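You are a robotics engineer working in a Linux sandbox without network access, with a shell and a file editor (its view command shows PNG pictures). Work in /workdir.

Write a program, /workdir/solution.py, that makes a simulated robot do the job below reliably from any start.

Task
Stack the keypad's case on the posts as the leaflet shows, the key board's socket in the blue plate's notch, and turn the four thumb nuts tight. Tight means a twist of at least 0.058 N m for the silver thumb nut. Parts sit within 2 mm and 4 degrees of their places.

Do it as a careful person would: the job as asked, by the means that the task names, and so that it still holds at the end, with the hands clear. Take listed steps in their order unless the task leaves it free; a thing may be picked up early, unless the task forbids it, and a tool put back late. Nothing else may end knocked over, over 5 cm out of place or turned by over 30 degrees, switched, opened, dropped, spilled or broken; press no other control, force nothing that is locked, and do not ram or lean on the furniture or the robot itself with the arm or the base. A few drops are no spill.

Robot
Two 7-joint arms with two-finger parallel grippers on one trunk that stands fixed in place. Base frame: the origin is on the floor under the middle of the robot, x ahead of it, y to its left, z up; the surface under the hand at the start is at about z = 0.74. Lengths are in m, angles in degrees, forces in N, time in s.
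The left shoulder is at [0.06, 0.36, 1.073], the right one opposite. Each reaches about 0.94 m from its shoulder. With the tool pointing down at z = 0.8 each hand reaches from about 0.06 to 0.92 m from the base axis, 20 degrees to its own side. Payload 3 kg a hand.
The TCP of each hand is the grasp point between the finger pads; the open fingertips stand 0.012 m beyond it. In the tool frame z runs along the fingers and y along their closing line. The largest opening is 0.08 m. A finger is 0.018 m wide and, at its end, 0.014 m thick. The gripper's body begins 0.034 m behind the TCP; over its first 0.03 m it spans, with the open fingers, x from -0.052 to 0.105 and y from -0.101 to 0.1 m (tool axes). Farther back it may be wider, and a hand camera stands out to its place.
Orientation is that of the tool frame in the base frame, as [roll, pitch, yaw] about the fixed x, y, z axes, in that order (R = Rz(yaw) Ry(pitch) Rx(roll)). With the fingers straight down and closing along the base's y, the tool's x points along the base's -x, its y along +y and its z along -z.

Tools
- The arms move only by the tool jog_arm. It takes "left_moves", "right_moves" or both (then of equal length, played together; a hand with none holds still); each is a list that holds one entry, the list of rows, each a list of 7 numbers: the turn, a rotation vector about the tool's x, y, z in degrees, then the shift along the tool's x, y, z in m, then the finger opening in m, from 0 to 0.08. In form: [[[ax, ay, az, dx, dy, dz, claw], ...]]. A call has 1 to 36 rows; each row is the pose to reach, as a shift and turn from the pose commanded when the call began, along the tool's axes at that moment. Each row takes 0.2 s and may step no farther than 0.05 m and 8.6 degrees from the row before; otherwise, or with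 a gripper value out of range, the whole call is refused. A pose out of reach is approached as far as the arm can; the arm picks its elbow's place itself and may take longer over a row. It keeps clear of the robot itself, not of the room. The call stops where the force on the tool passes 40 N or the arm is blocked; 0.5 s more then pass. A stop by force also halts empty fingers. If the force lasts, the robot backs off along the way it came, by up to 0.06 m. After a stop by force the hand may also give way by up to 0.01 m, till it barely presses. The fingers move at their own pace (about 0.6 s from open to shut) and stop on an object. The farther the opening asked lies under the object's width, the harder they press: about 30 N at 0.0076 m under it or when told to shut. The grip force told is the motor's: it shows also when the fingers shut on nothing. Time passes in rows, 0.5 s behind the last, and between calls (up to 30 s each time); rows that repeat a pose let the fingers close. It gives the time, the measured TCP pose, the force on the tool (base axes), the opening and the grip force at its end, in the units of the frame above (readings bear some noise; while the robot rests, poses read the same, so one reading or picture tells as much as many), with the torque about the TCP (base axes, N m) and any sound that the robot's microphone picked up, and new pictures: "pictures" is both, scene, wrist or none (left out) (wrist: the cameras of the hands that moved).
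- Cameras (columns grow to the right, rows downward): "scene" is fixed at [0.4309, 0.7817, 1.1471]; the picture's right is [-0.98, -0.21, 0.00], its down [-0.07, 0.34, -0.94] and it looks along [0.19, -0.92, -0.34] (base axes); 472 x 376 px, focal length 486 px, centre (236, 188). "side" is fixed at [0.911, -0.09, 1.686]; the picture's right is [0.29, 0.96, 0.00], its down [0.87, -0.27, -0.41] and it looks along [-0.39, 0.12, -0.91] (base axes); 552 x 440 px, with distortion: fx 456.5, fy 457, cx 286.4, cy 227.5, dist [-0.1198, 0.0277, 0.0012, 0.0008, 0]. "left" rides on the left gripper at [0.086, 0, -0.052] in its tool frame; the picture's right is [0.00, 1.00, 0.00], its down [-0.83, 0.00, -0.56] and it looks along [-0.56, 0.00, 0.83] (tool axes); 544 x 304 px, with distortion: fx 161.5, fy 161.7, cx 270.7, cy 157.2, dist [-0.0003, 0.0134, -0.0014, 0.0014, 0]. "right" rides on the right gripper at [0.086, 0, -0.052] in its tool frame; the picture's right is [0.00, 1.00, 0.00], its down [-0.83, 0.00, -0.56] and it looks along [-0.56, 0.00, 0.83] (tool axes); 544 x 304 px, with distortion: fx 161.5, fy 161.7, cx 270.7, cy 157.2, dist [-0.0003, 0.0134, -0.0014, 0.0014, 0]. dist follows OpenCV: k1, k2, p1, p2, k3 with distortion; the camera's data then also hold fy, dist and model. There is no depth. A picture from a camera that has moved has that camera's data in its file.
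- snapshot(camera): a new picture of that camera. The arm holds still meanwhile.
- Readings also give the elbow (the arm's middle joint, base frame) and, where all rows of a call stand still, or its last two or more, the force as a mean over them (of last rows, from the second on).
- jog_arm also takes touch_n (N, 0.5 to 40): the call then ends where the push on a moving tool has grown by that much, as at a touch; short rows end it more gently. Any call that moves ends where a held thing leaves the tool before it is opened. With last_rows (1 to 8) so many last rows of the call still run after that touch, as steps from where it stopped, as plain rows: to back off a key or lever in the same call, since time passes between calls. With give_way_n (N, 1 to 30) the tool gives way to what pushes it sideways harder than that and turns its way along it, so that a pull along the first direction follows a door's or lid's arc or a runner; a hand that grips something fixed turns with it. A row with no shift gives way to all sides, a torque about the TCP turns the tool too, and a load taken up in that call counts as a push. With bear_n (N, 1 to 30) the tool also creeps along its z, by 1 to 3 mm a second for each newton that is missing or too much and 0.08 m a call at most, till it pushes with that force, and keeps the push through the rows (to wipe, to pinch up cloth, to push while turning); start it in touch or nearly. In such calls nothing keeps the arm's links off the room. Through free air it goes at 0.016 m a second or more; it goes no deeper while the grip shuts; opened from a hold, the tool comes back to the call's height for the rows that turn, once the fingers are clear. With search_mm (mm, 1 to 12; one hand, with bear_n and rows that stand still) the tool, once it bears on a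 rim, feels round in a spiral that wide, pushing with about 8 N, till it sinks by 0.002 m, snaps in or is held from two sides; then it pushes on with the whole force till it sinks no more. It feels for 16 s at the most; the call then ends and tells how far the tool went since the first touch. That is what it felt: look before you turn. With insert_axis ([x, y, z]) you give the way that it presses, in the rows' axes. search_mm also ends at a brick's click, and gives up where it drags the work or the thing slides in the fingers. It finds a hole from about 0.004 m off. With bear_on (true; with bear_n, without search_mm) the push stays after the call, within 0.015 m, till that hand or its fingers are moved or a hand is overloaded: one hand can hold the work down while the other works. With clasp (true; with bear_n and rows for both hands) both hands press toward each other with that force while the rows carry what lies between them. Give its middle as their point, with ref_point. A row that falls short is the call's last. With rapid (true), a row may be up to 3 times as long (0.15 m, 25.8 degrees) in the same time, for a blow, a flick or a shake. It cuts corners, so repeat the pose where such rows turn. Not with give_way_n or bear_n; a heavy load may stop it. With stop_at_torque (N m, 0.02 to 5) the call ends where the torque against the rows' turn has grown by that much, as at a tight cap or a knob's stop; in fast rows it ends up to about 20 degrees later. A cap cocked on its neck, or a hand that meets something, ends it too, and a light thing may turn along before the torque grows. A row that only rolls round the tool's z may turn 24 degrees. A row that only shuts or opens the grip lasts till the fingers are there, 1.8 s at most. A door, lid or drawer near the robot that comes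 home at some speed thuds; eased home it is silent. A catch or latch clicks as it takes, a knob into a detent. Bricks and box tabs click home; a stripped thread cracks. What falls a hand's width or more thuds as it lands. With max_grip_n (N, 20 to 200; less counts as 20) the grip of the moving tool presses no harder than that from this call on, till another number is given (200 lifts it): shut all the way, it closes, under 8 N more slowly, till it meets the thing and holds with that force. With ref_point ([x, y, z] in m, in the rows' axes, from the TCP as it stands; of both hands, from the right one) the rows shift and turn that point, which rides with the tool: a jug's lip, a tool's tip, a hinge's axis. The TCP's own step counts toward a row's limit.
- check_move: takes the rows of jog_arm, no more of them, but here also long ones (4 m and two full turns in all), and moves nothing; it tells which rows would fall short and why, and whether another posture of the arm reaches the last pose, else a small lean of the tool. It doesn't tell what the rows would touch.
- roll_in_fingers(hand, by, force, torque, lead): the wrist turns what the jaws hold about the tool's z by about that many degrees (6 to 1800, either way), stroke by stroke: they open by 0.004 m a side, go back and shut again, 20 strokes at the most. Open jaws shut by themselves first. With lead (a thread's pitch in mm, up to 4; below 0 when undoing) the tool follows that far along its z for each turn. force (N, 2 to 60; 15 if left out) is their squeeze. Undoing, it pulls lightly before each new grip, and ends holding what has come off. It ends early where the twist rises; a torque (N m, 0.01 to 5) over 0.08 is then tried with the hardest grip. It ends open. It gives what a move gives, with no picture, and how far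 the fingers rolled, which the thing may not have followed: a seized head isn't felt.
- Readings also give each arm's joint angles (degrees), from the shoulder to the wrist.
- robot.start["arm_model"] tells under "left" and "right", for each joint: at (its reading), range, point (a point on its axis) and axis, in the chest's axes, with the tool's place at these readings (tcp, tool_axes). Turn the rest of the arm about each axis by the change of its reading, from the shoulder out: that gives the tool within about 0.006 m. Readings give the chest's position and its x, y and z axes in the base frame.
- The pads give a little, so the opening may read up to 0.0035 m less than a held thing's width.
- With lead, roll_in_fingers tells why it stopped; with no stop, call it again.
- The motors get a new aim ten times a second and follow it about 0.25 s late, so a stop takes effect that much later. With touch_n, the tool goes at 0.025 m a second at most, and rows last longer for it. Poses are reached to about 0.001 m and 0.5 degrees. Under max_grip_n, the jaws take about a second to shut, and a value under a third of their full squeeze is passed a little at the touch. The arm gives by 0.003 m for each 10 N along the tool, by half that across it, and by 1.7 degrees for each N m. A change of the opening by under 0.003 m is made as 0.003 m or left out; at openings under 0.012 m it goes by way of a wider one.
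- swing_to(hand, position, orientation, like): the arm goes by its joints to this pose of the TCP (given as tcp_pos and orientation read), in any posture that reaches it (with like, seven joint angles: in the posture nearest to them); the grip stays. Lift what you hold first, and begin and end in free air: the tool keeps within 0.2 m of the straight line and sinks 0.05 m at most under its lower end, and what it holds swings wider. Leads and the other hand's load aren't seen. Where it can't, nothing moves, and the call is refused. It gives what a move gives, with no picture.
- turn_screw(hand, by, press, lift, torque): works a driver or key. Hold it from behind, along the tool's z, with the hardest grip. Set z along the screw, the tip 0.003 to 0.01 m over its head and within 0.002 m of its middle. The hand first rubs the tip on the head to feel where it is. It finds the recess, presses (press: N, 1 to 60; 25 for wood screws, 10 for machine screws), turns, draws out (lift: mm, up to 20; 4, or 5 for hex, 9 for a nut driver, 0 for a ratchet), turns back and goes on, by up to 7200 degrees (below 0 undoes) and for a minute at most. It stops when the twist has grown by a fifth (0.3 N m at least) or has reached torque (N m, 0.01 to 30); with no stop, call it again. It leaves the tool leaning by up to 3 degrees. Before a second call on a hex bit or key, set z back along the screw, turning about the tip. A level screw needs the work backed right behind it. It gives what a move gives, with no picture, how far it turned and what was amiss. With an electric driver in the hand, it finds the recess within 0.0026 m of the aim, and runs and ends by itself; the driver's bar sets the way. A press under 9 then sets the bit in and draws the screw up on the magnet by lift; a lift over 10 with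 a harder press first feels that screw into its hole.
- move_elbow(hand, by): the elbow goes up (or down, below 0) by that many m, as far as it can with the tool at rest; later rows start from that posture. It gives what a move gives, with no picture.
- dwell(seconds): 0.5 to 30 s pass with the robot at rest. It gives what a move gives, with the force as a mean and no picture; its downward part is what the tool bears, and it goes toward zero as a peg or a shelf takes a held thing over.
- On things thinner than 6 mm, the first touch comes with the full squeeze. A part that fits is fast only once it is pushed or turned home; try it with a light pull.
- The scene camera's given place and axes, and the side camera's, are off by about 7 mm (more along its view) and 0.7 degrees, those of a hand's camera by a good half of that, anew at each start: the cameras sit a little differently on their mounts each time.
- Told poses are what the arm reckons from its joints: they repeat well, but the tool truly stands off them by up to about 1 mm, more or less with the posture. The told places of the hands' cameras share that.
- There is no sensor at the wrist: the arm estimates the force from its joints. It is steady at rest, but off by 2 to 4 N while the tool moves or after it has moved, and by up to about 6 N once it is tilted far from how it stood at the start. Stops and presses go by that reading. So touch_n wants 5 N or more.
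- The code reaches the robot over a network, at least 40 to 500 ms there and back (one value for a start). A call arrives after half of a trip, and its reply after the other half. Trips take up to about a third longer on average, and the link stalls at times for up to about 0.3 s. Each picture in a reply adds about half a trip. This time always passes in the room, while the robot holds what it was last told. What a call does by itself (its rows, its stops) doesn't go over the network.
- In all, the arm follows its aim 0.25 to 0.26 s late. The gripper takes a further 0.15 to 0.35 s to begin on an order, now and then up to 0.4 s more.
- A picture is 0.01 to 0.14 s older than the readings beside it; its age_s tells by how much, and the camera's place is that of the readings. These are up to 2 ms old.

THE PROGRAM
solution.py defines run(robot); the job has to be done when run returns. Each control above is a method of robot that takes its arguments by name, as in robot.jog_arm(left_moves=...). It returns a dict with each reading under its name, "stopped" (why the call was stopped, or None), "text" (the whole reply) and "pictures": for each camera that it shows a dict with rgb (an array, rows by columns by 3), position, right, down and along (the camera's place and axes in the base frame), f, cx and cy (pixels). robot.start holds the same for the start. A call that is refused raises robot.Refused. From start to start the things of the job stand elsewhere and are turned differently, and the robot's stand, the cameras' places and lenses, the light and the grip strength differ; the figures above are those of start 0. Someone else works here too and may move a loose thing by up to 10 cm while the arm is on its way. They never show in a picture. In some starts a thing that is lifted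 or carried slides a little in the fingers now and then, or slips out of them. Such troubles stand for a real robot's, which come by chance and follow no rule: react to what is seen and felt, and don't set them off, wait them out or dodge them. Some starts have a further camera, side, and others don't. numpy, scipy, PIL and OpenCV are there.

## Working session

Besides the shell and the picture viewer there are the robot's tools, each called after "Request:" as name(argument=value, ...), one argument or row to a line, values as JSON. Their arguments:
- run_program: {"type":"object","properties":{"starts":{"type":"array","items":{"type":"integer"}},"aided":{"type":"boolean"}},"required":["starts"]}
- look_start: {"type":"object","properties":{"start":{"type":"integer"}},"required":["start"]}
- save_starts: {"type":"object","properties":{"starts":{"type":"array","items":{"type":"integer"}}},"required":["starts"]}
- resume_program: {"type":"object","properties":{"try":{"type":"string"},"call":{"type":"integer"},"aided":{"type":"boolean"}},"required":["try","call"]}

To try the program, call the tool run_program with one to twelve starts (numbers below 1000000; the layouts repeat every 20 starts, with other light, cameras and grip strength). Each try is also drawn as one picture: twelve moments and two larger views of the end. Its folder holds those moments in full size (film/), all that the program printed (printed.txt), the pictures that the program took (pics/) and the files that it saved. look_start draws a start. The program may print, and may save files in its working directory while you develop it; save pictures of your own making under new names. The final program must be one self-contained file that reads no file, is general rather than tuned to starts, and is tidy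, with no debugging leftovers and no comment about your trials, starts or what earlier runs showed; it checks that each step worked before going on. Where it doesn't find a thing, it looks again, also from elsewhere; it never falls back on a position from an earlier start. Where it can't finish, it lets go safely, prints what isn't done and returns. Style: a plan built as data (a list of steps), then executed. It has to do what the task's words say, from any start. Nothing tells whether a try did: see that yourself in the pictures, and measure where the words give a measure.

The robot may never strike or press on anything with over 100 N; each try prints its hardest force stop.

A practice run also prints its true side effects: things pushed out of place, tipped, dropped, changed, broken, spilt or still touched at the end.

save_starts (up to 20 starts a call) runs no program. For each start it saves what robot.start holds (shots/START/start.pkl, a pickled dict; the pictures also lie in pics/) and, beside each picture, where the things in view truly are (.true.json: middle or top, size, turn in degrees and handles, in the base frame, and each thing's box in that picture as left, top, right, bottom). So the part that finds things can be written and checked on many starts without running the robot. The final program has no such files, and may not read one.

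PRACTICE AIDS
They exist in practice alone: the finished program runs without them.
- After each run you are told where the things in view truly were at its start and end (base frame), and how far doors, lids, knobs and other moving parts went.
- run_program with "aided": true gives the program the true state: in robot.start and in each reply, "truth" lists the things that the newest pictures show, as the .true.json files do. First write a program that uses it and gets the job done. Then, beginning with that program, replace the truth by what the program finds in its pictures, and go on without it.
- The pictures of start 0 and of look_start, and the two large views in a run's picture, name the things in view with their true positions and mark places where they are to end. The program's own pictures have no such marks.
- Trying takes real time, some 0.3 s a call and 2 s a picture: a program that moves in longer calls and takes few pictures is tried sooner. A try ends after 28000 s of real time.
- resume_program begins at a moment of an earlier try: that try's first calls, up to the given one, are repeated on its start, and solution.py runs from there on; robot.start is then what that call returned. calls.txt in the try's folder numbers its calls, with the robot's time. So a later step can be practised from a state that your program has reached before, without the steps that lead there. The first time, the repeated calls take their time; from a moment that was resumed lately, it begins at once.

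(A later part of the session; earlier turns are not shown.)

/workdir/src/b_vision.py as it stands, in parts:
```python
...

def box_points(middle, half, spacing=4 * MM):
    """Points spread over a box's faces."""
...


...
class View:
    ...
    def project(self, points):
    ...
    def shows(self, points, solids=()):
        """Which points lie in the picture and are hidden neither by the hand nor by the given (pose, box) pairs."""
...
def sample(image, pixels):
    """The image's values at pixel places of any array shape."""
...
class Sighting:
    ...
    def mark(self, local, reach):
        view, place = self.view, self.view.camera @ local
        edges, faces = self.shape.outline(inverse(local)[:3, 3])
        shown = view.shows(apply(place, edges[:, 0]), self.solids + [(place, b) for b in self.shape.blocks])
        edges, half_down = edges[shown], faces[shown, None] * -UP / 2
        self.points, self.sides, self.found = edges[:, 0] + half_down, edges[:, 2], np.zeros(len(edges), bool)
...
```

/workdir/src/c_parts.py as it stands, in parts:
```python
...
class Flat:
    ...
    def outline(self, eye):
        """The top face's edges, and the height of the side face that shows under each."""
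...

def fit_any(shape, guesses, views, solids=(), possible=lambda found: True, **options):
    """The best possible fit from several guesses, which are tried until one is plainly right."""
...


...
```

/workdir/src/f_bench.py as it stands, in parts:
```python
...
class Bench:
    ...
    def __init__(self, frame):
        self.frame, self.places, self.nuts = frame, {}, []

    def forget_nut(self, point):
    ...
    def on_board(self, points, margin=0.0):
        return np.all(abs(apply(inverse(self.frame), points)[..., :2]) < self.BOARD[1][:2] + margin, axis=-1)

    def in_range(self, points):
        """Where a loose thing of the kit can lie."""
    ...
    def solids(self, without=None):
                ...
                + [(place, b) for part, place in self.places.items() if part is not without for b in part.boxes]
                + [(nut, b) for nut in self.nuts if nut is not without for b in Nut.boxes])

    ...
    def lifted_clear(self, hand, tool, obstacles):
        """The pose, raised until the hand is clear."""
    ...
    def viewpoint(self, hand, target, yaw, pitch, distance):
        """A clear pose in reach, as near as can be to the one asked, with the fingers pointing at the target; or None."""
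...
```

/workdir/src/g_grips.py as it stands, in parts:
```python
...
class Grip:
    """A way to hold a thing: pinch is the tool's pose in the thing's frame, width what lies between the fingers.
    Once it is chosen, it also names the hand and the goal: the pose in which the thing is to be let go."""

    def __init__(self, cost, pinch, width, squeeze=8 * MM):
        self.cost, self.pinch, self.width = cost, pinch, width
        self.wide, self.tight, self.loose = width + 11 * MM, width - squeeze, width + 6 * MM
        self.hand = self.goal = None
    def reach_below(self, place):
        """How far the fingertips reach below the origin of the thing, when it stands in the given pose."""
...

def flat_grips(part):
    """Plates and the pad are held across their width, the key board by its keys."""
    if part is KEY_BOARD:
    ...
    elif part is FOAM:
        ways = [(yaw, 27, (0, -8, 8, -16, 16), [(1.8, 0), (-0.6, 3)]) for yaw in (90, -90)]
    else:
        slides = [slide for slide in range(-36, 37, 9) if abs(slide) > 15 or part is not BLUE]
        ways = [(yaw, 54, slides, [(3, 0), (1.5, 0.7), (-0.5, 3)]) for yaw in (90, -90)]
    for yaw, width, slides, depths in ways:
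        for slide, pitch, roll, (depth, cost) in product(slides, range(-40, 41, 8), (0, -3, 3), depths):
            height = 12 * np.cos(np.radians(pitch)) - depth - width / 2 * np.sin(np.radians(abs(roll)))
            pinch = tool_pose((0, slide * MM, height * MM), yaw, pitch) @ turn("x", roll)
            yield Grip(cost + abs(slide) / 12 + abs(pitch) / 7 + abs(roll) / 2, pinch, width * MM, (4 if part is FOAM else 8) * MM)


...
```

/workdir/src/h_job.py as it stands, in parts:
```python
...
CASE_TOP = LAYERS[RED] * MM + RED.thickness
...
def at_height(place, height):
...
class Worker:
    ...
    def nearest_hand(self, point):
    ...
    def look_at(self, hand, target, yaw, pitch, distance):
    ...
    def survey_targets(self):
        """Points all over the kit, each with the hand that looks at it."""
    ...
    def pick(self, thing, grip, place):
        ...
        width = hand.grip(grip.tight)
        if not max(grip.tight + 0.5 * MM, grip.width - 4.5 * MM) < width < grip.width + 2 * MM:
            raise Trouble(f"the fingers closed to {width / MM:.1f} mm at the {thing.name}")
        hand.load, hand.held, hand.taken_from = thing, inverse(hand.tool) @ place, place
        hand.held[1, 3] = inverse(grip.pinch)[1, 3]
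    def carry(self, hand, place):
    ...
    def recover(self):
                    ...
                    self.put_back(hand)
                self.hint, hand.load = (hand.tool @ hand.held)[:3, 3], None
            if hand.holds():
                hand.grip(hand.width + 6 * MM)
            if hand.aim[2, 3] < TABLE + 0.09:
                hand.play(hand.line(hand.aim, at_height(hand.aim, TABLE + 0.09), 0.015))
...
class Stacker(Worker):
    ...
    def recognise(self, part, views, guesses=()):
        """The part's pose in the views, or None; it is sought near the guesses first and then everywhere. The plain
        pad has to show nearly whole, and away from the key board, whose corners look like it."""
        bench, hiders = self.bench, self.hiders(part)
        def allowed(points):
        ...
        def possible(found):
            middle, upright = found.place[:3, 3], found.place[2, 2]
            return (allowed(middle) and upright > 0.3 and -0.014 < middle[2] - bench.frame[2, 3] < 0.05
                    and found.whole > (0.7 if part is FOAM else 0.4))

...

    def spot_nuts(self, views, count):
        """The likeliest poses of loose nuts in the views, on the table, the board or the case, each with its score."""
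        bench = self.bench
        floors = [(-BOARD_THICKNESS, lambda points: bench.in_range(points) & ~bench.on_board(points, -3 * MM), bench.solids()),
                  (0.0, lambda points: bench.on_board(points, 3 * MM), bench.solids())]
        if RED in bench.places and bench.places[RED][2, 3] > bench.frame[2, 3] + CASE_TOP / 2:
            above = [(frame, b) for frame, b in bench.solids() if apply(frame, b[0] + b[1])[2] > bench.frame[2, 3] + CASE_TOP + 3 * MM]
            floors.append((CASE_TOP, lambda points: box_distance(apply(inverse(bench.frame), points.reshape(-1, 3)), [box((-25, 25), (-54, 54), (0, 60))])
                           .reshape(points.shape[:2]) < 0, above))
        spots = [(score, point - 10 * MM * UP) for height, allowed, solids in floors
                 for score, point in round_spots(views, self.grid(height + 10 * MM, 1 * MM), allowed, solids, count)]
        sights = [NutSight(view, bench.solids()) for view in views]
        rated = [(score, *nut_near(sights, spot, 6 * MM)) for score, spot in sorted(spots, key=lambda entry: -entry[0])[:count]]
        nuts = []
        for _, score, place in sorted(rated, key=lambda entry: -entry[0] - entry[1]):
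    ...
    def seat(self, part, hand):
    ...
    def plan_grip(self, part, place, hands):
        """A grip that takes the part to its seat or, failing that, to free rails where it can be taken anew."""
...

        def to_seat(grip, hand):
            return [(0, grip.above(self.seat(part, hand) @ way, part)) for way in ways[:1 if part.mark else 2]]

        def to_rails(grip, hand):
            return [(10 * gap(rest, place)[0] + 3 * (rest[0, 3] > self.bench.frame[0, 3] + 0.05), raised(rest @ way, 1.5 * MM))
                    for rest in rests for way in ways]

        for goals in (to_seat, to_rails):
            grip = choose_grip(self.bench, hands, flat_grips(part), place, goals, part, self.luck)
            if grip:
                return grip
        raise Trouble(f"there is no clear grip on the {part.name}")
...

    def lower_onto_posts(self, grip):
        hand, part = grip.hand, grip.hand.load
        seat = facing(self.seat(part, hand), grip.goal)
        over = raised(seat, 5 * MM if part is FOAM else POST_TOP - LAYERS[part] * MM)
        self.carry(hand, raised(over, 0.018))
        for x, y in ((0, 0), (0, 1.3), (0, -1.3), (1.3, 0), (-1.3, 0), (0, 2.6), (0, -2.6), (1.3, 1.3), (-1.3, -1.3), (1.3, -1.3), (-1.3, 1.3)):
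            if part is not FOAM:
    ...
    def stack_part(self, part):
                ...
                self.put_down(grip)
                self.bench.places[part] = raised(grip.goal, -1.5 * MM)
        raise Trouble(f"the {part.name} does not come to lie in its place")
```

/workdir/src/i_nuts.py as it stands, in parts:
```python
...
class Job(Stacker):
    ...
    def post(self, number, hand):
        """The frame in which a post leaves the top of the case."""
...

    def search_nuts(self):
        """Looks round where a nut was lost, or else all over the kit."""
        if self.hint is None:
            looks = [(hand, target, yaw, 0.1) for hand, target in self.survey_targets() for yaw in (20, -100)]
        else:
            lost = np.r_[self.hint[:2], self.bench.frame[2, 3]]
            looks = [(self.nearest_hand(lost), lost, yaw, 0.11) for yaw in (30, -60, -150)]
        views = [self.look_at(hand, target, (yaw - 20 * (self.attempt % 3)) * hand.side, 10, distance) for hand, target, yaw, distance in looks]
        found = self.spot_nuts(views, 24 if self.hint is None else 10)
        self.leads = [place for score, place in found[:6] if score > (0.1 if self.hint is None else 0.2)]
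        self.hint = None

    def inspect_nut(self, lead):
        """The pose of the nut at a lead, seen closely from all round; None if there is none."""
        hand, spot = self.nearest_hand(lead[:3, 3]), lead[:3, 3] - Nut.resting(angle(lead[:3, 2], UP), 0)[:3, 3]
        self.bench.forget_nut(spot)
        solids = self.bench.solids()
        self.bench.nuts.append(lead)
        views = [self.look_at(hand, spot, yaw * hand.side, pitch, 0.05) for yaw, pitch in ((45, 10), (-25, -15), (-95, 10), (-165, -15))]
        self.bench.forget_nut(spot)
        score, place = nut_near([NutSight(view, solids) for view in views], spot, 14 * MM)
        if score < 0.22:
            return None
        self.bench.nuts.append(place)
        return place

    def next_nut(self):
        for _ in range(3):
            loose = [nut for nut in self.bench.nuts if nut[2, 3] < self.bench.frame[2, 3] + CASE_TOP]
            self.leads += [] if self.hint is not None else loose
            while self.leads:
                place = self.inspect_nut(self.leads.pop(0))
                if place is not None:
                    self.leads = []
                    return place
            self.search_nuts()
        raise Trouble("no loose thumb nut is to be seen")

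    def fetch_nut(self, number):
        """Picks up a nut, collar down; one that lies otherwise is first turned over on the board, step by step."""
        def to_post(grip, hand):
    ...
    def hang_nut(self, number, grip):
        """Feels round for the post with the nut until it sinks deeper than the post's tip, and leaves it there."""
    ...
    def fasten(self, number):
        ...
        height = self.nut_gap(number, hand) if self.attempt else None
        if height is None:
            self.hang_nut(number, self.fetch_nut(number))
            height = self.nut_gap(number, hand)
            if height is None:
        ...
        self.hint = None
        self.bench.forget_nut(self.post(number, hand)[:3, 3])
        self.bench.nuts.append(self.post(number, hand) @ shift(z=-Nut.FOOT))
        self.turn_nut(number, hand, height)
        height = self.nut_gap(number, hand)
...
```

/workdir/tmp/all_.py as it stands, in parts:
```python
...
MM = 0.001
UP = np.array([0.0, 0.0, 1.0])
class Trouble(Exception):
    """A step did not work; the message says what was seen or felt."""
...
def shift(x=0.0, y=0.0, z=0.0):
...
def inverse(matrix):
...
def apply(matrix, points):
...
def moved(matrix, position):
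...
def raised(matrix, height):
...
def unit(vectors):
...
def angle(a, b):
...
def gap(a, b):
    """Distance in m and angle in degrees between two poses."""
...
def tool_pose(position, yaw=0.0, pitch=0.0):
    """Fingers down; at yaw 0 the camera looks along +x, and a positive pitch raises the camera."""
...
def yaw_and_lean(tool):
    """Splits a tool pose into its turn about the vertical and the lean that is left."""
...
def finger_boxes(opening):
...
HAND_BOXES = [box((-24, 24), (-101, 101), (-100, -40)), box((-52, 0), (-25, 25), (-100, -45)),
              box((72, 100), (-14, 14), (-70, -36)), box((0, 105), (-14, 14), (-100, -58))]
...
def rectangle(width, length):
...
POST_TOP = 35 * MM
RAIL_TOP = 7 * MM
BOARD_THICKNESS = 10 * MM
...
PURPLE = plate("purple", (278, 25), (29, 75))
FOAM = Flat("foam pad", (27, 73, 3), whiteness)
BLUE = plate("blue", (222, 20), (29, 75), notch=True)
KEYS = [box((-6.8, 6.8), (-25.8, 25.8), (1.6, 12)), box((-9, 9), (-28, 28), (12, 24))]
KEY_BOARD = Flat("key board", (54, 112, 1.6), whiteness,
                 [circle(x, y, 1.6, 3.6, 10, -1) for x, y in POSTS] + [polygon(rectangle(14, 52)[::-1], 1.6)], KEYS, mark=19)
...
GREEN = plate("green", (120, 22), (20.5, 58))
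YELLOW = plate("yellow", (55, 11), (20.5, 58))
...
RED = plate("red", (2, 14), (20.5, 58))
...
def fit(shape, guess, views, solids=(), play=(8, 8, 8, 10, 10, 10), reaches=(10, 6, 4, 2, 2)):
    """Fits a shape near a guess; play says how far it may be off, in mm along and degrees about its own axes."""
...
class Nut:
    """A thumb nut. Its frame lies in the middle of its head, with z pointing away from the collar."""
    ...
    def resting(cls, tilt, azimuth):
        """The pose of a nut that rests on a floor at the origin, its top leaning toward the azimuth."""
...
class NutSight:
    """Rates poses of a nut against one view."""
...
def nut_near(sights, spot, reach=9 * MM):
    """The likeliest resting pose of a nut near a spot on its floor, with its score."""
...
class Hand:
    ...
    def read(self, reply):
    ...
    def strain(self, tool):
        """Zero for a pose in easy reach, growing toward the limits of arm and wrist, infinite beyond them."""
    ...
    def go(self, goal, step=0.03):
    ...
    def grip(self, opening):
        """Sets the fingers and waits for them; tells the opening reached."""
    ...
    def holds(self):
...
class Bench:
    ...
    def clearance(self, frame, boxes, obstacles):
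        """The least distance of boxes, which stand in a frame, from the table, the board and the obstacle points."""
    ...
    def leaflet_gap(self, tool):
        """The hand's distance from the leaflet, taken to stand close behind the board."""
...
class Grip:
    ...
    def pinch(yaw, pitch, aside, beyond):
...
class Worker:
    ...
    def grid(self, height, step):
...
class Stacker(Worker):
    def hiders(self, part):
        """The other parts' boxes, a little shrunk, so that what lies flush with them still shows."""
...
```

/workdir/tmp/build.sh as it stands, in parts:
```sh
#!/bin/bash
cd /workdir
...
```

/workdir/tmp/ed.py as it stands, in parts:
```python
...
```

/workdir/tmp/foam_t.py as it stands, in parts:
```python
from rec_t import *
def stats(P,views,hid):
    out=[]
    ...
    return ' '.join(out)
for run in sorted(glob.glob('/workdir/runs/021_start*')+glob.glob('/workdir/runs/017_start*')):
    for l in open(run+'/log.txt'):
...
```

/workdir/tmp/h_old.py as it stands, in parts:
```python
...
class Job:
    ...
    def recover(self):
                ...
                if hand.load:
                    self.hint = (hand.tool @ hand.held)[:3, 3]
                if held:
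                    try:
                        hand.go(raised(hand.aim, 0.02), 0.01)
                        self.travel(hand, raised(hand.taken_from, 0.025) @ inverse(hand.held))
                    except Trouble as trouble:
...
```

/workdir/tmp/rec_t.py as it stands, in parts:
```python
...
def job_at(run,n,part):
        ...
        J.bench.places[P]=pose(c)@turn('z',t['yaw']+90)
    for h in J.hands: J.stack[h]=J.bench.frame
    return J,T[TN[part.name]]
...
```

```bash
cd /workdir/tmp; python3 - <<'E'
from ed import *
edit('src/b_vision.py',
('''def box_points(''','''def within(frame, half, points):
    """Which points lie over the rectangle with these half sizes round the frame's origin."""
    return np.all(abs(apply(inverse(frame), points)[..., :2]) < half[:2], axis=-1)


def box_points('''))
edit('src/f_bench.py',
('''        return np.all(abs(apply(inverse(self.frame), points)[..., :2]) < self.BOARD[1][:2] + margin, axis=-1)''','''        return within(self.frame, self.BOARD[1] + margin, points)'''),
('''        self.frame, self.places, self.nuts = frame, {}, []
''','''        self.frame, self.places = frame, {}
        self.nuts, self.hung = [], {}       # the loose nuts, and those on the posts by the post's number
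'''),
('''for nut in self.nuts if nut is not without for b in Nut.boxes])''','''for nut in self.nuts + list(self.hung.values()) if nut is not without for b in Nut.boxes])'''))
# --- grips
edit('src/g_grips.py',
('''def flat_grips(part):
    """Plates and the pad are held across their width, the key board by its keys."""''','''def flat_grips(part, place):
    """Plates and the pad are held across their width, the key board by its keys. One that lies aslant may also be
    taken with both fingertips at the same height."""'''),
('[(1.8, 0), (-0.6, 3)]','[(1.8, 0), (-0.6, 3), (-1.3, 6)]'),
('[(3, 0), (1.5, 0.7), (-0.5, 3)]','[(3, 0), (1.5, 0.7), (-0.5, 3), (-1.3, 6)]'),
('''        for slide, pitch, roll, (depth, cost) in product(slides, range(-40, 41, 8), (0, -3, 3), depths):
''','''        slant = 90 - angle((place @ tool_pose((0, 0, 0), yaw))[:3, 1], UP)
        rolls = [0, -3, 3] + [slant, slant * 0.6] * int(4.5 < abs(slant) < 25)
        for slide, pitch, roll, (depth, cost) in product(slides, range(-40, 41, 8), rolls, depths):
'''))
between_('src/h_job.py','        def to_seat(grip, hand):','        for goals in (to_seat','''        def to_seat(grip, hand):
            goals = [grip.above(self.seat(part, hand) @ way, part) for way in ways[:1 if part.mark else 2]]
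            threaded = self.stack[hand][2, 3] + POST_TOP - goals[0][2, 3]
            return [(max(0.0, 4.5 - threaded / MM), goal) for goal in goals if threaded > 2.5 * MM]

        def to_rails(grip, hand):
            height = max(0.0, grip.reach_below(self.bench.frame) - RAIL_TOP) + 1.5 * MM
            return [(10 * gap(rest, place)[0] + 3 * (rest[0, 3] > self.bench.frame[0, 3] + 0.05), raised(rest @ way, height))
                    for rest in rests for way in ways]

''')
edit('src/h_job.py',
('flat_grips(part), place','flat_grips(part, place), place'),
('''grip.width + 2 * MM:
            raise Trouble''','''grip.width + 2 * MM:
            hand.grip(grip.wide)
            raise Trouble'''),
('''                self.hint, hand.load = (hand.tool @ hand.held)[:3, 3], None
            if hand.holds():
                hand.grip(hand.width + 6 * MM)
''','''                self.hint = (hand.tool @ hand.held)[:3, 3]
            if hand.load or hand.holds():
                hand.grip(hand.width + 7 * MM)
            hand.load = None
'''),
('''    def lower_onto_posts(self, grip):
''','''    def bring_in_line(self, hand, seat):
        """Carries a part round to one end of the case, from where it comes in along the rows of posts."""
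        start = hand.tool @ hand.held
        x, y, _ = apply(inverse(seat), start[:3, 3])
        end, obstacles = np.copysign(0.128, y), self.bench.obstacles()
        corners = [moved(start, apply(seat, (x, end, 0)))] * int(abs(y) < 0.11) + [seat @ shift(y=end)]
        for corner in corners if abs(x) > 0.02 else []:
            tool = self.bench.lifted_clear(hand, at_height(corner, start[2, 3]) @ inverse(hand.held), obstacles)
            if hand.strain(tool) < 4.5:
                self.carry(hand, tool @ hand.held)

    def lower_onto_posts(self, grip):
'''),
('''        self.carry(hand, raised(over, 0.018))
''','''        self.bring_in_line(hand, seat)
        self.carry(hand, raised(over, 0.018))
'''),
('self.bench.places[part] = raised(grip.goal, -1.5 * MM)','self.bench.places[part] = at_height(grip.goal, self.bench.frame[2, 3] + RAIL_TOP)'))
# --- nuts
between_('src/h_job.py','    def spot_nuts(','        spots = [(score','''    def spot_nuts(self, views, count):
        """The likeliest poses of loose nuts in the views, on the table, the board or the case, each with its score."""
        bench = self.bench

        def on_case(points):
            taken = [within(nut, np.full(2, 13 * MM), points) for nut in bench.hung.values()]
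            return within(bench.frame, RED.size / 2, points) & ~np.any(taken + [within(bench.frame, KEYS[1][1] + 4 * MM, points)], axis=0)

        floors = [(-BOARD_THICKNESS, lambda points: bench.in_range(points) & ~bench.on_board(points, -3 * MM), bench.solids()),
                  (0.0, lambda points: bench.on_board(points, 3 * MM), bench.solids())]
        if RED in bench.places and bench.places[RED][2, 3] > bench.frame[2, 3] + CASE_TOP / 2:
            above = [(frame, b) for frame, b in bench.solids() if apply(frame, b[0] + b[1])[2] > bench.frame[2, 3] + CASE_TOP + 3 * MM]
            floors.append((CASE_TOP, on_case, above))
''')
between_('src/i_nuts.py','    def search_nuts(','    def fetch_nut(','''    def search_nuts(self):
        """Looks round where a nut was lost, or else all over the kit; tells where loose nuts may lie."""
        if self.hint is None:
            count, least = 24, 0.07
            looks = [(hand, target, yaw, 0.1) for hand, target in self.survey_targets() for yaw in (20, -100)]
        else:
            count, least, lost = 10, 0.13, np.r_[self.hint[:2], self.bench.frame[2, 3]]
            looks = [(self.nearest_hand(lost), lost, yaw, 0.11) for yaw in (30, -60, -150)]
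        self.hint = None
        views = [self.look_at(hand, target, (yaw - 20 * (self.attempt % 3)) * hand.side, 10, distance) for hand, target, yaw, distance in looks]
        return [place for score, place in self.spot_nuts(views, count) if score > least]

    def inspect_nut(self, lead):
        """The pose of the loose nut at a lead, seen closely from all round; None if there is none."""
        bench, hand = self.bench, self.nearest_hand(lead[:3, 3])
        spot = lead[:3, 3] - Nut.resting(angle(lead[:3, 2], UP), 0)[:3, 3]
        bench.forget_nut(spot)
        solids = bench.solids()
        bench.nuts.append(lead)
        ways = [(yaw * hand.side, pitch, 0.05) for yaw, pitch in ((45, 10), (-25, -15), (-95, 10), (-165, -15))]
        views = [self.look_at(hand, spot, *way) for way in ways if bench.viewpoint(hand, spot, *way) is not None]
        bench.forget_nut(spot)
        score, place = nut_near([NutSight(view, solids) for view in views], spot, 14 * MM)
        if score < 0.15 or any(gap(place, nut)[0] < 13 * MM for nut in bench.hung.values()):
            return None
        bench.nuts.append(place)
        return place

    def next_nut(self):
        """A loose nut: the one last handled, else one seen earlier, else one found by a new search."""
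        ruled_out = []
        for _ in range(4):
            known = self.leads or (self.bench.nuts[:] if self.hint is None else [])
            leads, self.leads = known or self.search_nuts(), []
            for lead in [lead for lead in leads if all(gap(lead, other)[0] > 8 * MM for other in ruled_out)][:5]:
                place = self.inspect_nut(lead)
                if place is not None:
                    return place
                ruled_out.append(lead)
        raise Trouble("no loose thumb nut is to be seen")

''')
edit('src/i_nuts.py',
('''        self.bench.forget_nut(self.post(number, hand)[:3, 3])
        self.bench.nuts.append(self.post(number, hand) @ shift(z=-Nut.FOOT))
''','''        self.bench.forget_nut(self.post(number, hand)[:3, 3])
        self.bench.hung[number] = self.post(number, hand) @ shift(z=-Nut.FOOT)
'''),
('''        if height is None:
            self.hang_nut(''','''        if height is None:
            self.bench.hung.pop(number, None)
            self.hang_nut('''))
E
cd ..; tmp/build.sh; cd tmp;  export OMP_NUM_THREADS=1 OPENBLAS_NUM_THREADS=1; (python3 rec_t.py 0 2 > r0.txt 2>&1 &  python3 rec_t.py 1 2 > r1.txt 2>&1; wait); sort -k1,1n -k2,2n r0.txt r1.txt | grep "foam\|None\|key\|rror"
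```

```text
1639 solution.py
63 40 locate foam pad true [669. 162. 760.] 0.0 14 | err [-0.53  0.41] tilt 15 sup 1.00 whole 1.00 1s
63 42 fetch foam pad true [669. 162. 760.] 0.0 14 | err [-0.3   0.54] tilt 14 sup 1.00 whole 1.00 1s
63 64 locate key board true [718.  99. 773.] 0.0 0 | None 2s
63 67 settle key board true [718.  99. 773.] 0.0 0 | None 2s
63 87 fetch yellow plate true [747.  81. 774.] 2.0 58 | None 3s
64 59 locate key board true [787. -28. 766.] -1.0 5 | err [ 0.07 -0.07] tilt 5 sup 0.92 whole 0.75 1s
64 61 fetch key board true [787. -28. 766.] -1.0 5 | err [-0.15  0.11] tilt 5 sup 0.93 whole 0.75 1s
66 41 locate foam pad true [568.   0. 758.] 1.0 0 | None 2s
66 43 settle foam pad true [568.   0. 758.] 1.0 0 | err [113.59 -79.54] tilt 5 sup 0.57 whole 1.00 2s
68 35 locate foam pad true [585. 103. 758.] 0.0 0 | err [-0.24  0.27] tilt 1 sup 1.00 whole 1.00 1s
68 37 fetch foam pad true [585. 103. 758.] 0.0 0 | err [-0.16  0.28] tilt 0 sup 1.00 whole 1.00 1s
72 40 locate foam pad true [ 420. -480.  990.] 0.0 0 | err [222.54 280.77] tilt 33 sup 0.49 whole 1.00 2s
72 42 fetch foam pad true [ 420. -480.  990.] 0.0 0 | err [177.71 474.05] tilt 8 sup 0.87 whole 1.00 2s
72 45 locate foam pad true [ 420. -480.  741.] 0.0 0 | None 2s
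72 47 fetch foam pad true [ 420. -480.  741.] 0.0 0 | err [243.43 446.58] tilt 46 sup 0.99 whole 1.00 1s
72 51 locate foam pad true [ 420. -480.  741.] 0.0 0 | err [ 93.24 585.18] tilt 8 sup 0.65 whole 1.00 2s
72 53 fetch foam pad true [ 420. -480.  741.] 0.0 0 | None 2s
73 41 locate foam pad true [602. -30. 774.] -1.0 26 | err [1.44 2.79] tilt 16 sup 0.83 whole 0.70 1s
73 43 fetch foam pad true [602. -30. 774.] -1.0 26 | err [ 87.55 190.5 ] tilt 9 sup 0.73 whole 1.00 2s
```

```bash
cd /workdir/tmp; sed -i 's/    for h in J.hands: J.stack\[h\]=J.bench.frame/    J.bench.places[BRASS]=J.bench.frame\n&/' rec_t.py; cat > rec2.py <<'E'
from rec_t import *
ims=[]
for s,n,part in [(66,41,FOAM),(66,43,FOAM),(72,40,FOAM),(72,42,FOAM),(72,47,FOAM),(72,51,FOAM),(73,41,FOAM),(73,43,FOAM),(63,64,KEY_BOARD),(63,87,YELLOW)]:
    run=f'/workdir/runs/021_start{s}'
    J,t=job_at(run,n,part); views=[runview(f'{run}/v{i:03d}.pkl') for i in (n-1,n)]
    P=J.recognise(part,views)
    f=fit(part,P,views,J.hiders(part),reaches=(2,)) if P is not None else None
    print(s,n,'None' if P is None else f"err {(P[:2,3]-t['centre'][:2])*1000} z {P[2,3]:.3f} tilt {angle(P[:3,2],UP):.0f} sup {f.support:.2f} whole {f.whole:.2f} n {f.shown}")
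    if part is FOAM and (P is None or np.linalg.norm(P[:2,3]-t['centre'][:2])>.003):
        ims+=[overlay(v,[(part,P,(0,0,255))] if P is not None else [],0.9) for v in views]
grid(ims,4)
E
export OMP_NUM_THREADS=1 OPENBLAS_NUM_THREADS=1; python3 rec2.py
```

```text
66 41 err [-1.77  1.33] z 0.761 tilt 23 sup 0.75 whole 0.82 n 122
66 43 err [ 0.06 -0.41] z 0.757 tilt 1 sup 0.99 whole 1.00 n 148
72 40 err [222.54 280.77] z 0.775 tilt 33 sup 0.49 whole 1.00 n 77
72 42 err [177.71 474.05] z 0.769 tilt 8 sup 0.87 whole 1.00 n 74
72 47 err [243.43 446.58] z 0.768 tilt 46 sup 0.99 whole 1.00 n 148
72 51 err [ 93.24 585.18] z 0.751 tilt 8 sup 0.65 whole 1.00 n 74
73 41 err [1.02 2.11] z 0.770 tilt 21 sup 0.76 whole 1.00 n 148
73 43 err [ 87.55 190.5 ] z 0.760 tilt 9 sup 0.73 whole 1.00 n 111
63 64 err [-0.4   0.26] z 0.763 tilt 1 sup 0.88 whole 0.82 n 323
63 87 None
```

View /workdir/tmp/a.png

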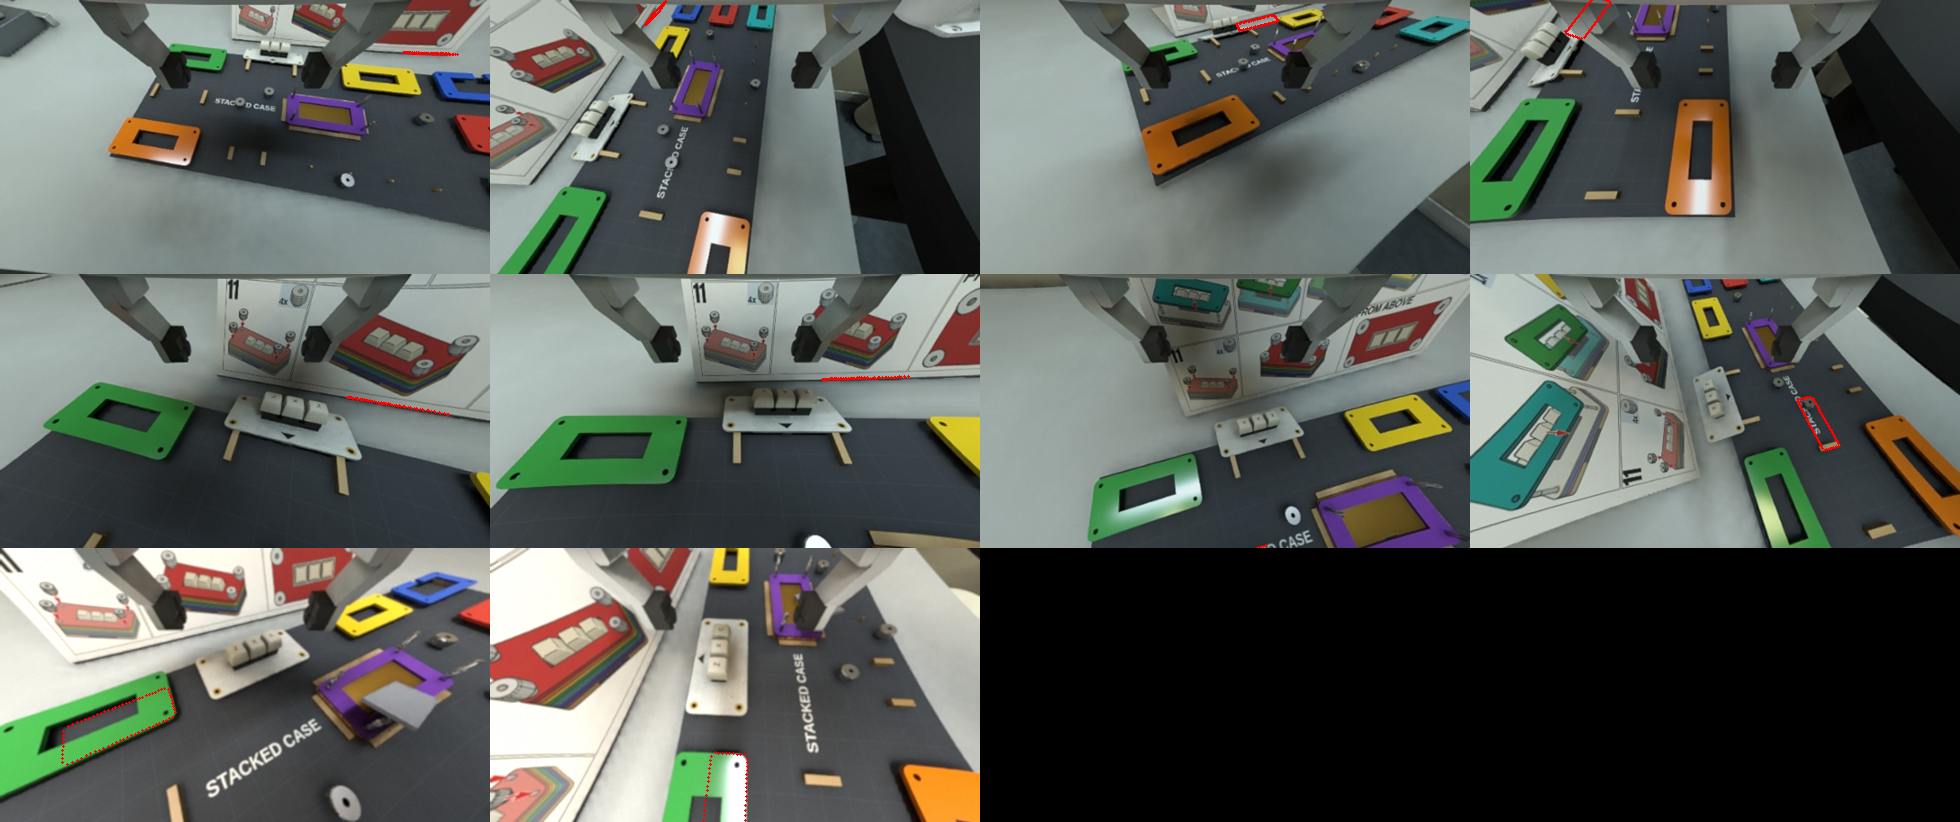

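```bash
cd /workdir/tmp; python3 - <<'E'
from ed import *
edit('src/b_vision.py',
('''        edges, faces = self.shape.outline(inverse(local)[:3, 3])
        shown = view.shows(apply(place, edges[:, 0]), self.solids + [(place, b) for b in self.shape.blocks])
''','''        eye = inverse(local)[:3, 3]
        edges, faces = self.shape.outline(eye)
        shown = view.shows(apply(place, edges[:, 0]), self.solids + [(place, b) for b in self.shape.blocks]) & (unit(eye)[2] > 0.15)
'''))
edit('src/c_parts.py',
('''def fit_any(''','''def blotchiness(place, views, solids):
    """How far the face of a pad in this pose is from being grey and even, in the worst of the views."""
    points = apply(place, np.array(list(product(np.linspace(-10, 10, 5), np.linspace(-32, 32, 13), [3]))) * MM)
    worst = 0.0
    for view in views:
        colours = sample(view.colours(), view.project(points)[None])[0][view.shows(points, solids)] + 8
        if len(colours) > 20:
            steps = abs(np.diff(np.log(colours.mean(axis=1))))
            worst = max(worst, np.percentile(steps, 80), np.percentile(1 - colours.min(axis=1) / colours.max(axis=1), 80) / 2)
    return worst


def fit_any('''))
s=open('foam_t.py').read()
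a=s.index('def stats'); b=s.index('for run in')
s=s[:a]+'def stats(P,views,hid): return " ".join(f"{blotchiness(P,[v],hid):.2f}" for v in views)\n'+s[b:]
open('foam_t.py','w').write(s)
E
export OMP_NUM_THREADS=1 OPENBLAS_NUM_THREADS=1; python3 foam_t.py | sort | awk '{printf "%s | ", $0; if (NR%3==0) print ""}'
```

```text
TRUE  27 70 sup 1.00 wh 1.00 0.06 0.06 | TRUE  27 73 sup 1.00 wh 1.00 0.08 0.05 | TRUE  27 75 sup 1.00 wh 1.00 0.06 0.06 | 
TRUE  27 78 sup 1.00 wh 1.00 0.08 0.05 | TRUE  27 80 sup 1.00 wh 1.00 0.08 0.05 | TRUE  27 84 sup 1.00 wh 1.00 0.09 0.08 | 
TRUE  41 43 sup 1.00 wh 1.00 0.08 0.08 | TRUE  41 47 sup 0.96 wh 1.00 0.10 0.10 | TRUE  45 32 sup 1.00 wh 1.00 0.06 0.04 | 
TRUE  45 36 sup 0.81 wh 0.72 0.07 0.08 | TRUE  45 38 sup 0.77 wh 1.00 0.07 0.08 | TRUE  49 32 sup 1.00 wh 1.00 0.06 0.04 | 
TRUE  49 36 sup 0.85 wh 0.76 0.07 0.10 | TRUE  50 32 sup 1.00 wh 1.00 0.06 0.03 | TRUE  50 36 sup 0.82 wh 0.92 0.05 0.07 | 
TRUE  60 37 sup 1.00 wh 1.00 0.04 0.05 | TRUE  60 41 sup 1.00 wh 1.00 0.07 0.05 | TRUE  63 37 sup 1.00 wh 1.00 0.05 0.05 | 
TRUE  63 40 sup 1.00 wh 1.00 0.04 0.03 | TRUE  63 42 sup 1.00 wh 1.00 0.04 0.05 | TRUE  63 46 sup 1.00 wh 0.93 0.06 0.06 | 
TRUE  64 32 sup 1.00 wh 1.00 0.06 0.05 | TRUE  64 36 sup 0.82 wh 1.00 0.07 0.10 | TRUE  66 38 sup 1.00 wh 1.00 0.05 0.05 | 
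TRUE  66 41 sup 0.71 wh 1.00 0.05 0.08 | TRUE  66 43 sup 0.99 wh 1.00 0.07 0.06 | TRUE  68 32 sup 1.00 wh 1.00 0.08 0.07 | 
TRUE  68 35 sup 1.00 wh 1.00 0.09 0.06 | TRUE  68 37 sup 1.00 wh 1.00 0.08 0.07 | TRUE  68 41 sup 1.00 wh 1.00 0.09 0.09 | 
TRUE  72 37 sup 1.00 wh 1.00 0.05 0.07 | TRUE  73 38 sup 1.00 wh 1.00 0.05 0.04 | TRUE  74 32 sup 1.00 wh 1.00 0.03 0.04 | 
TRUE  74 36 sup 0.99 wh 1.00 0.06 0.06 | TRUE  78 32 sup 1.00 wh 1.00 0.04 0.05 | TRUE  78 36 sup 0.99 wh 1.00 0.06 0.06 | 
false 72 40 sup 0.69 wh 0.70 0.31 0.27 | false 72 42 sup 0.88 wh 1.00 0.04 0.00 | false 72 45 sup 0.73 wh 0.77 0.04 0.33 | 
false 72 47 sup 0.55 wh 0.65 0.24 0.43 | false 72 51 sup 0.89 wh 0.53 0.13 0.29 | false 72 53 sup 0.68 wh 0.78 0.30 0.11 | 
false 72 55 sup 0.62 wh 0.76 0.20 0.11 | false 72 57 sup 0.73 wh 0.61 0.13 0.10 | false 73 41 sup 0.96 wh 0.53 0.00 0.00 | 
false 73 43 sup 0.80 wh 0.66 0.11 0.11 | false 73 45 sup 0.80 wh 0.66 0.10 0.10 | false 73 47 sup 0.83 wh 0.66 0.10 0.10 | 
false 73 49 sup 0.81 wh 0.54 0.08 0.08 | false 73 51 sup 0.80 wh 0.66 0.09 0.09 | false 73 53 sup 0.83 wh 0.66 0.09 0.11 | 
```

```bash
cd /workdir/tmp; python3 - <<'E'
from ed import *
edit('src/h_job.py',
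('''The plain
        pad has to show nearly whole, and away from the key board, whose corners look like it."""''','''The plain
        pad is not sought on the key board, whose corners look like it."""'''),
('''            return (allowed(middle) and upright > 0.3 and -0.014 < middle[2] - bench.frame[2, 3] < 0.05
                    and found.whole > (0.7 if part is FOAM else 0.4))''','''            return (found.whole > 0.4 and allowed(middle) and upright > 0.3 and -0.014 < middle[2] - bench.frame[2, 3] < 0.05
                    and (part is not FOAM or blotchiness(found.place, views, hiders) < 0.18))'''))
E
export OMP_NUM_THREADS=1 OPENBLAS_NUM_THREADS=1; python3 rec2.py
cat > grip_t.py <<'E'
from rec_t import *
for s,n,part in [(64,99,YELLOW),(66,70,GREEN),(78,44,BLUE),(63,55,BLUE),(60,67,GREEN),(73,41,FOAM),(63,42,FOAM),(60,31,PURPLE)]:
    run=f'/workdir/runs/021_start{s}'
    J,t=job_at(run,n,part); views=[runview(f'{run}/v{i:03d}.pkl') for i in (n-1,n)]
    P=J.recognise(part,views); t0=time.time()
    try:
        g=J.plan_grip(part,P,J.hands); T=P@g.pinch
        print(s,part.name,f"tilt {angle(P[:3,2],UP):.0f}",g.hand.name,'pinch',g.pinch[:3,3]*1000,'lean',yaw_and_lean(T)[1],'goal',g.goal[:3,3]*1000,f"{time.time()-t0:.0f}s")
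    except Trouble as e: print(s,e,f"{time.time()-t0:.0f}s")
E
python3 grip_t.py
```

```text
66 41 err [-2.42  0.7 ] z 0.755 tilt 12 sup 0.81 whole 0.46 n 68
66 43 err [ 0.06 -0.41] z 0.757 tilt 1 sup 0.99 whole 1.00 n 148
72 40 None
72 42 err [177.71 474.05] z 0.769 tilt 8 sup 0.87 whole 1.00 n 74
72 47 None
72 51 None
73 41 err [1.02 2.11] z 0.770 tilt 21 sup 0.76 whole 1.00 n 148
73 43 None
63 64 err [-0.4   0.26] z 0.763 tilt 1 sup 0.88 whole 0.82 n 323
63 87 None
64 yellow plate tilt 8 right pinch [ 0.   -9.   11.09] lean [ 1.86 -4.36  0.  ] goal [ 718.  -100.   774.4] 13s
66 green plate tilt 8 left pinch [ 0.   -9.    8.69] lean [ 0.09  0.   -0.  ] goal [568.     0.   777.49] 30s
78 there is no clear grip on the blue plate 24s
63 blue plate tilt 9 left pinch [ 0.  36.  10.5] lean [ 4.11  7.52 -0.  ] goal [718.  100.  761.7] 2s
60 there is no clear grip on the green plate 6s
73 foam pad tilt 21 right pinch [ 0.   8.  12.6] lean [14.92 14.44 -0.  ] goal [618.  -50.  760.2] 5s
63 foam pad tilt 14 left pinch [ 0.  16.  10.2] lean [14.42  0.46  0.  ] goal [718. 100. 762.] 1s
60 purple plate tilt 18 left pinch [0. 0. 9.] lean [-17.98  -0.38  -0.  ] goal [668.    0.  760.1] 1s
```

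```bash
cd /workdir/tmp; cat > grip2.py <<'E'
from rec_t import *
run='/workdir/runs/021_start78'; n=44; part=BLUE
J,t=job_at(run,n,part); views=[runview(f'{run}/v{i:03d}.pkl') for i in (n-1,n)]
P=J.recognise(part,views); b=J.bench
print(b.frame[:3,3],P, apply(P,np.c_[rectangle(.054,.112),np.zeros(4)])*1000)
obs=b.obstacles(part); res=[]
for g in flat_grips(part,P):
    T=P@g.pinch
    if J.hands[1].strain(T)==np.inf: continue
    r=min(b.clearance(raised(T,h),finger_boxes(o)+HAND_BOXES,obs) for o in (g.wide,g.width+2*MM) for h in (0,8*MM))
    res.append((r,b.leaflet_gap(T),g))
    if len(res)>3000: break
for r,l,g in sorted(res,key=lambda e:-e[0])[:6]: print(f"{r*1000:.1f} {l*1000:.0f}",g.pinch[:3,3]*1000,yaw_and_lean(P@g.pinch), g.reach_below(b.frame))
show(run,(43,44),2,1.5)
E
export OMP_NUM_THREADS=1 OPENBLAS_NUM_THREADS=1; python3 grip2.py
```

```text
[0.67 0.   0.75] [[ 0.99 -0.01 -0.17  0.74]
 [ 0.    1.   -0.01 -0.21]
 [ 0.17  0.    0.99  0.75]
 [ 0.    0.    0.    1.  ]] [[ 768.7  -149.37  759.75]
 [ 715.47 -149.61  750.65]
 [ 716.05 -261.6   750.16]
 [ 769.27 -261.37  759.26]]
-0.3 -2 [  0.   -36.     7.95] (np.float64(90.29320704246531), array([ 0.25,  0.  , -0.  ])) 0.011294111329569256
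-0.4 -2 [  0.   -27.     7.95] (np.float64(90.29320704246531), array([ 0.25,  0.  , -0.  ])) 0.011294111329569256
-0.4 -2 [  0.   -18.     7.95] (np.float64(90.29320704246531), array([ 0.25,  0.  , -0.  ])) 0.011294111329569256
-0.4 -2 [  0.   -36.     8.75] (np.float64(90.29320704246531), array([ 0.25,  0.  , -0.  ])) 0.010494111329569233
-0.5 5 [  0.   -36.    10.56] (np.float64(90.28475815931736), array([ 0.27, -3.88, -0.  ])) 0.005839589728925065
-0.5 -2 [  0.   -27.     8.75] (np.float64(90.29320704246531), array([ 0.25,  0.  , -0.  ])) 0.010494111329569233
```

View /workdir/tmp/a.png

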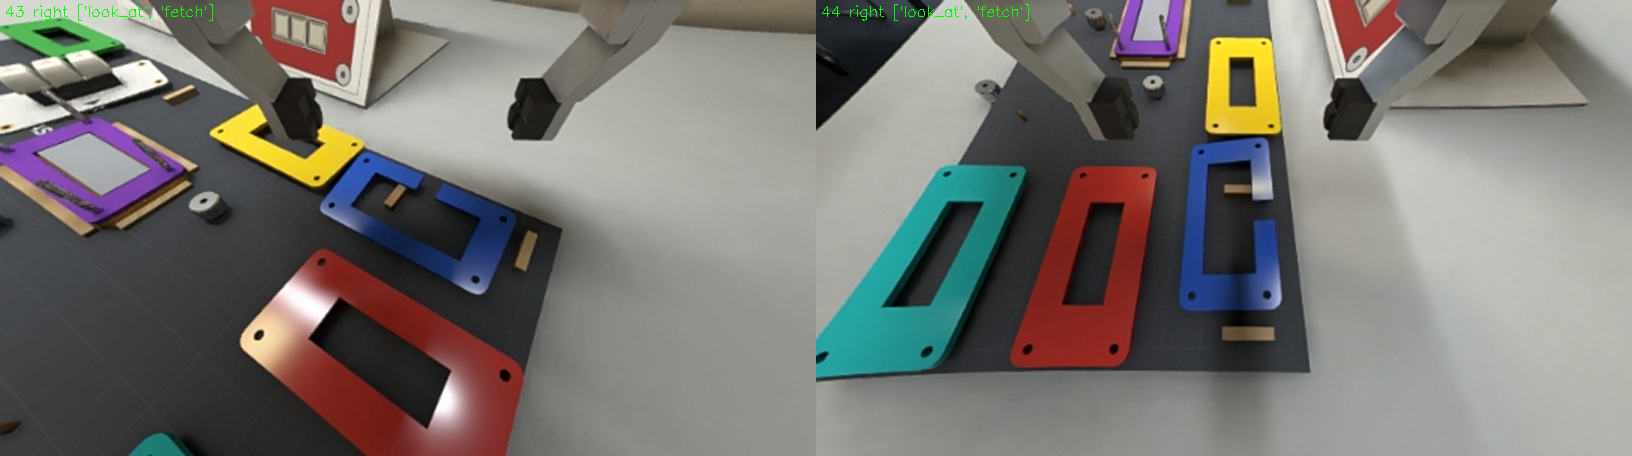

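```bash
cd /workdir/tmp; python3 - <<'E'
from ed import *
edit('src/g_grips.py',
('''    """A way to hold a thing: pinch is the tool's pose in the thing's frame, width what lies between the fingers.
    Once''','''    """A way to hold a thing: pinch is the tool's pose in the thing's frame, width what lies between the fingers, and
    wide, tight and loose are the openings for coming, holding and letting go.
    Once'''),
('''    def __init__(self, cost, pinch, width, squeeze=8 * MM):''','''    def __init__(self, cost, pinch, width, squeeze=8 * MM, margin=11 * MM):'''),
('width + 11 * MM, width - squeeze','width + margin, width - squeeze'),
('''            yield Grip(cost + abs(slide) / 12 + abs(pitch) / 7 + abs(roll) / 2, pinch, width * MM, (4 if part is FOAM else 8) * MM)
''','''            cost += abs(slide) / 12 + abs(pitch) / 7 + abs(roll) / 2
            for more, margin in ((0, 11), (5, 5)):
                yield Grip(cost + more, pinch, width * MM, (4 if part is FOAM else 8) * MM, margin * MM)
'''))
E
export OMP_NUM_THREADS=1 OPENBLAS_NUM_THREADS=1; python3 grip_t.py; cd ..; tmp/build.sh
```

```text
64 yellow plate tilt 8 right pinch [ 0.   -9.   11.09] lean [ 1.86 -4.36  0.  ] goal [ 718.  -100.   774.4] 16s
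66 green plate tilt 8 left pinch [ 0.   -9.    8.69] lean [ 0.09  0.   -0.  ] goal [568.     0.   777.49] 43s
78 blue plate tilt 10 right pinch [ 0.   18.    7.95] lean [ 0.25  0.   -0.  ] goal [668.     0.   771.49] 21s
63 blue plate tilt 9 left pinch [ 0.  36.  10.5] lean [ 4.11  7.52 -0.  ] goal [718.  100.  761.7] 3s
60 there is no clear grip on the green plate 14s
73 foam pad tilt 21 right pinch [ 0.   8.  12.6] lean [14.92 14.44 -0.  ] goal [618.  -50.  760.2] 5s
63 foam pad tilt 14 left pinch [ 0.  16.  10.2] lean [14.42  0.46  0.  ] goal [718. 100. 762.] 2s
60 purple plate tilt 18 left pinch [0. 0. 9.] lean [-17.98  -0.38  -0.  ] goal [668.    0.  760.1] 1s
1655 solution.py
```

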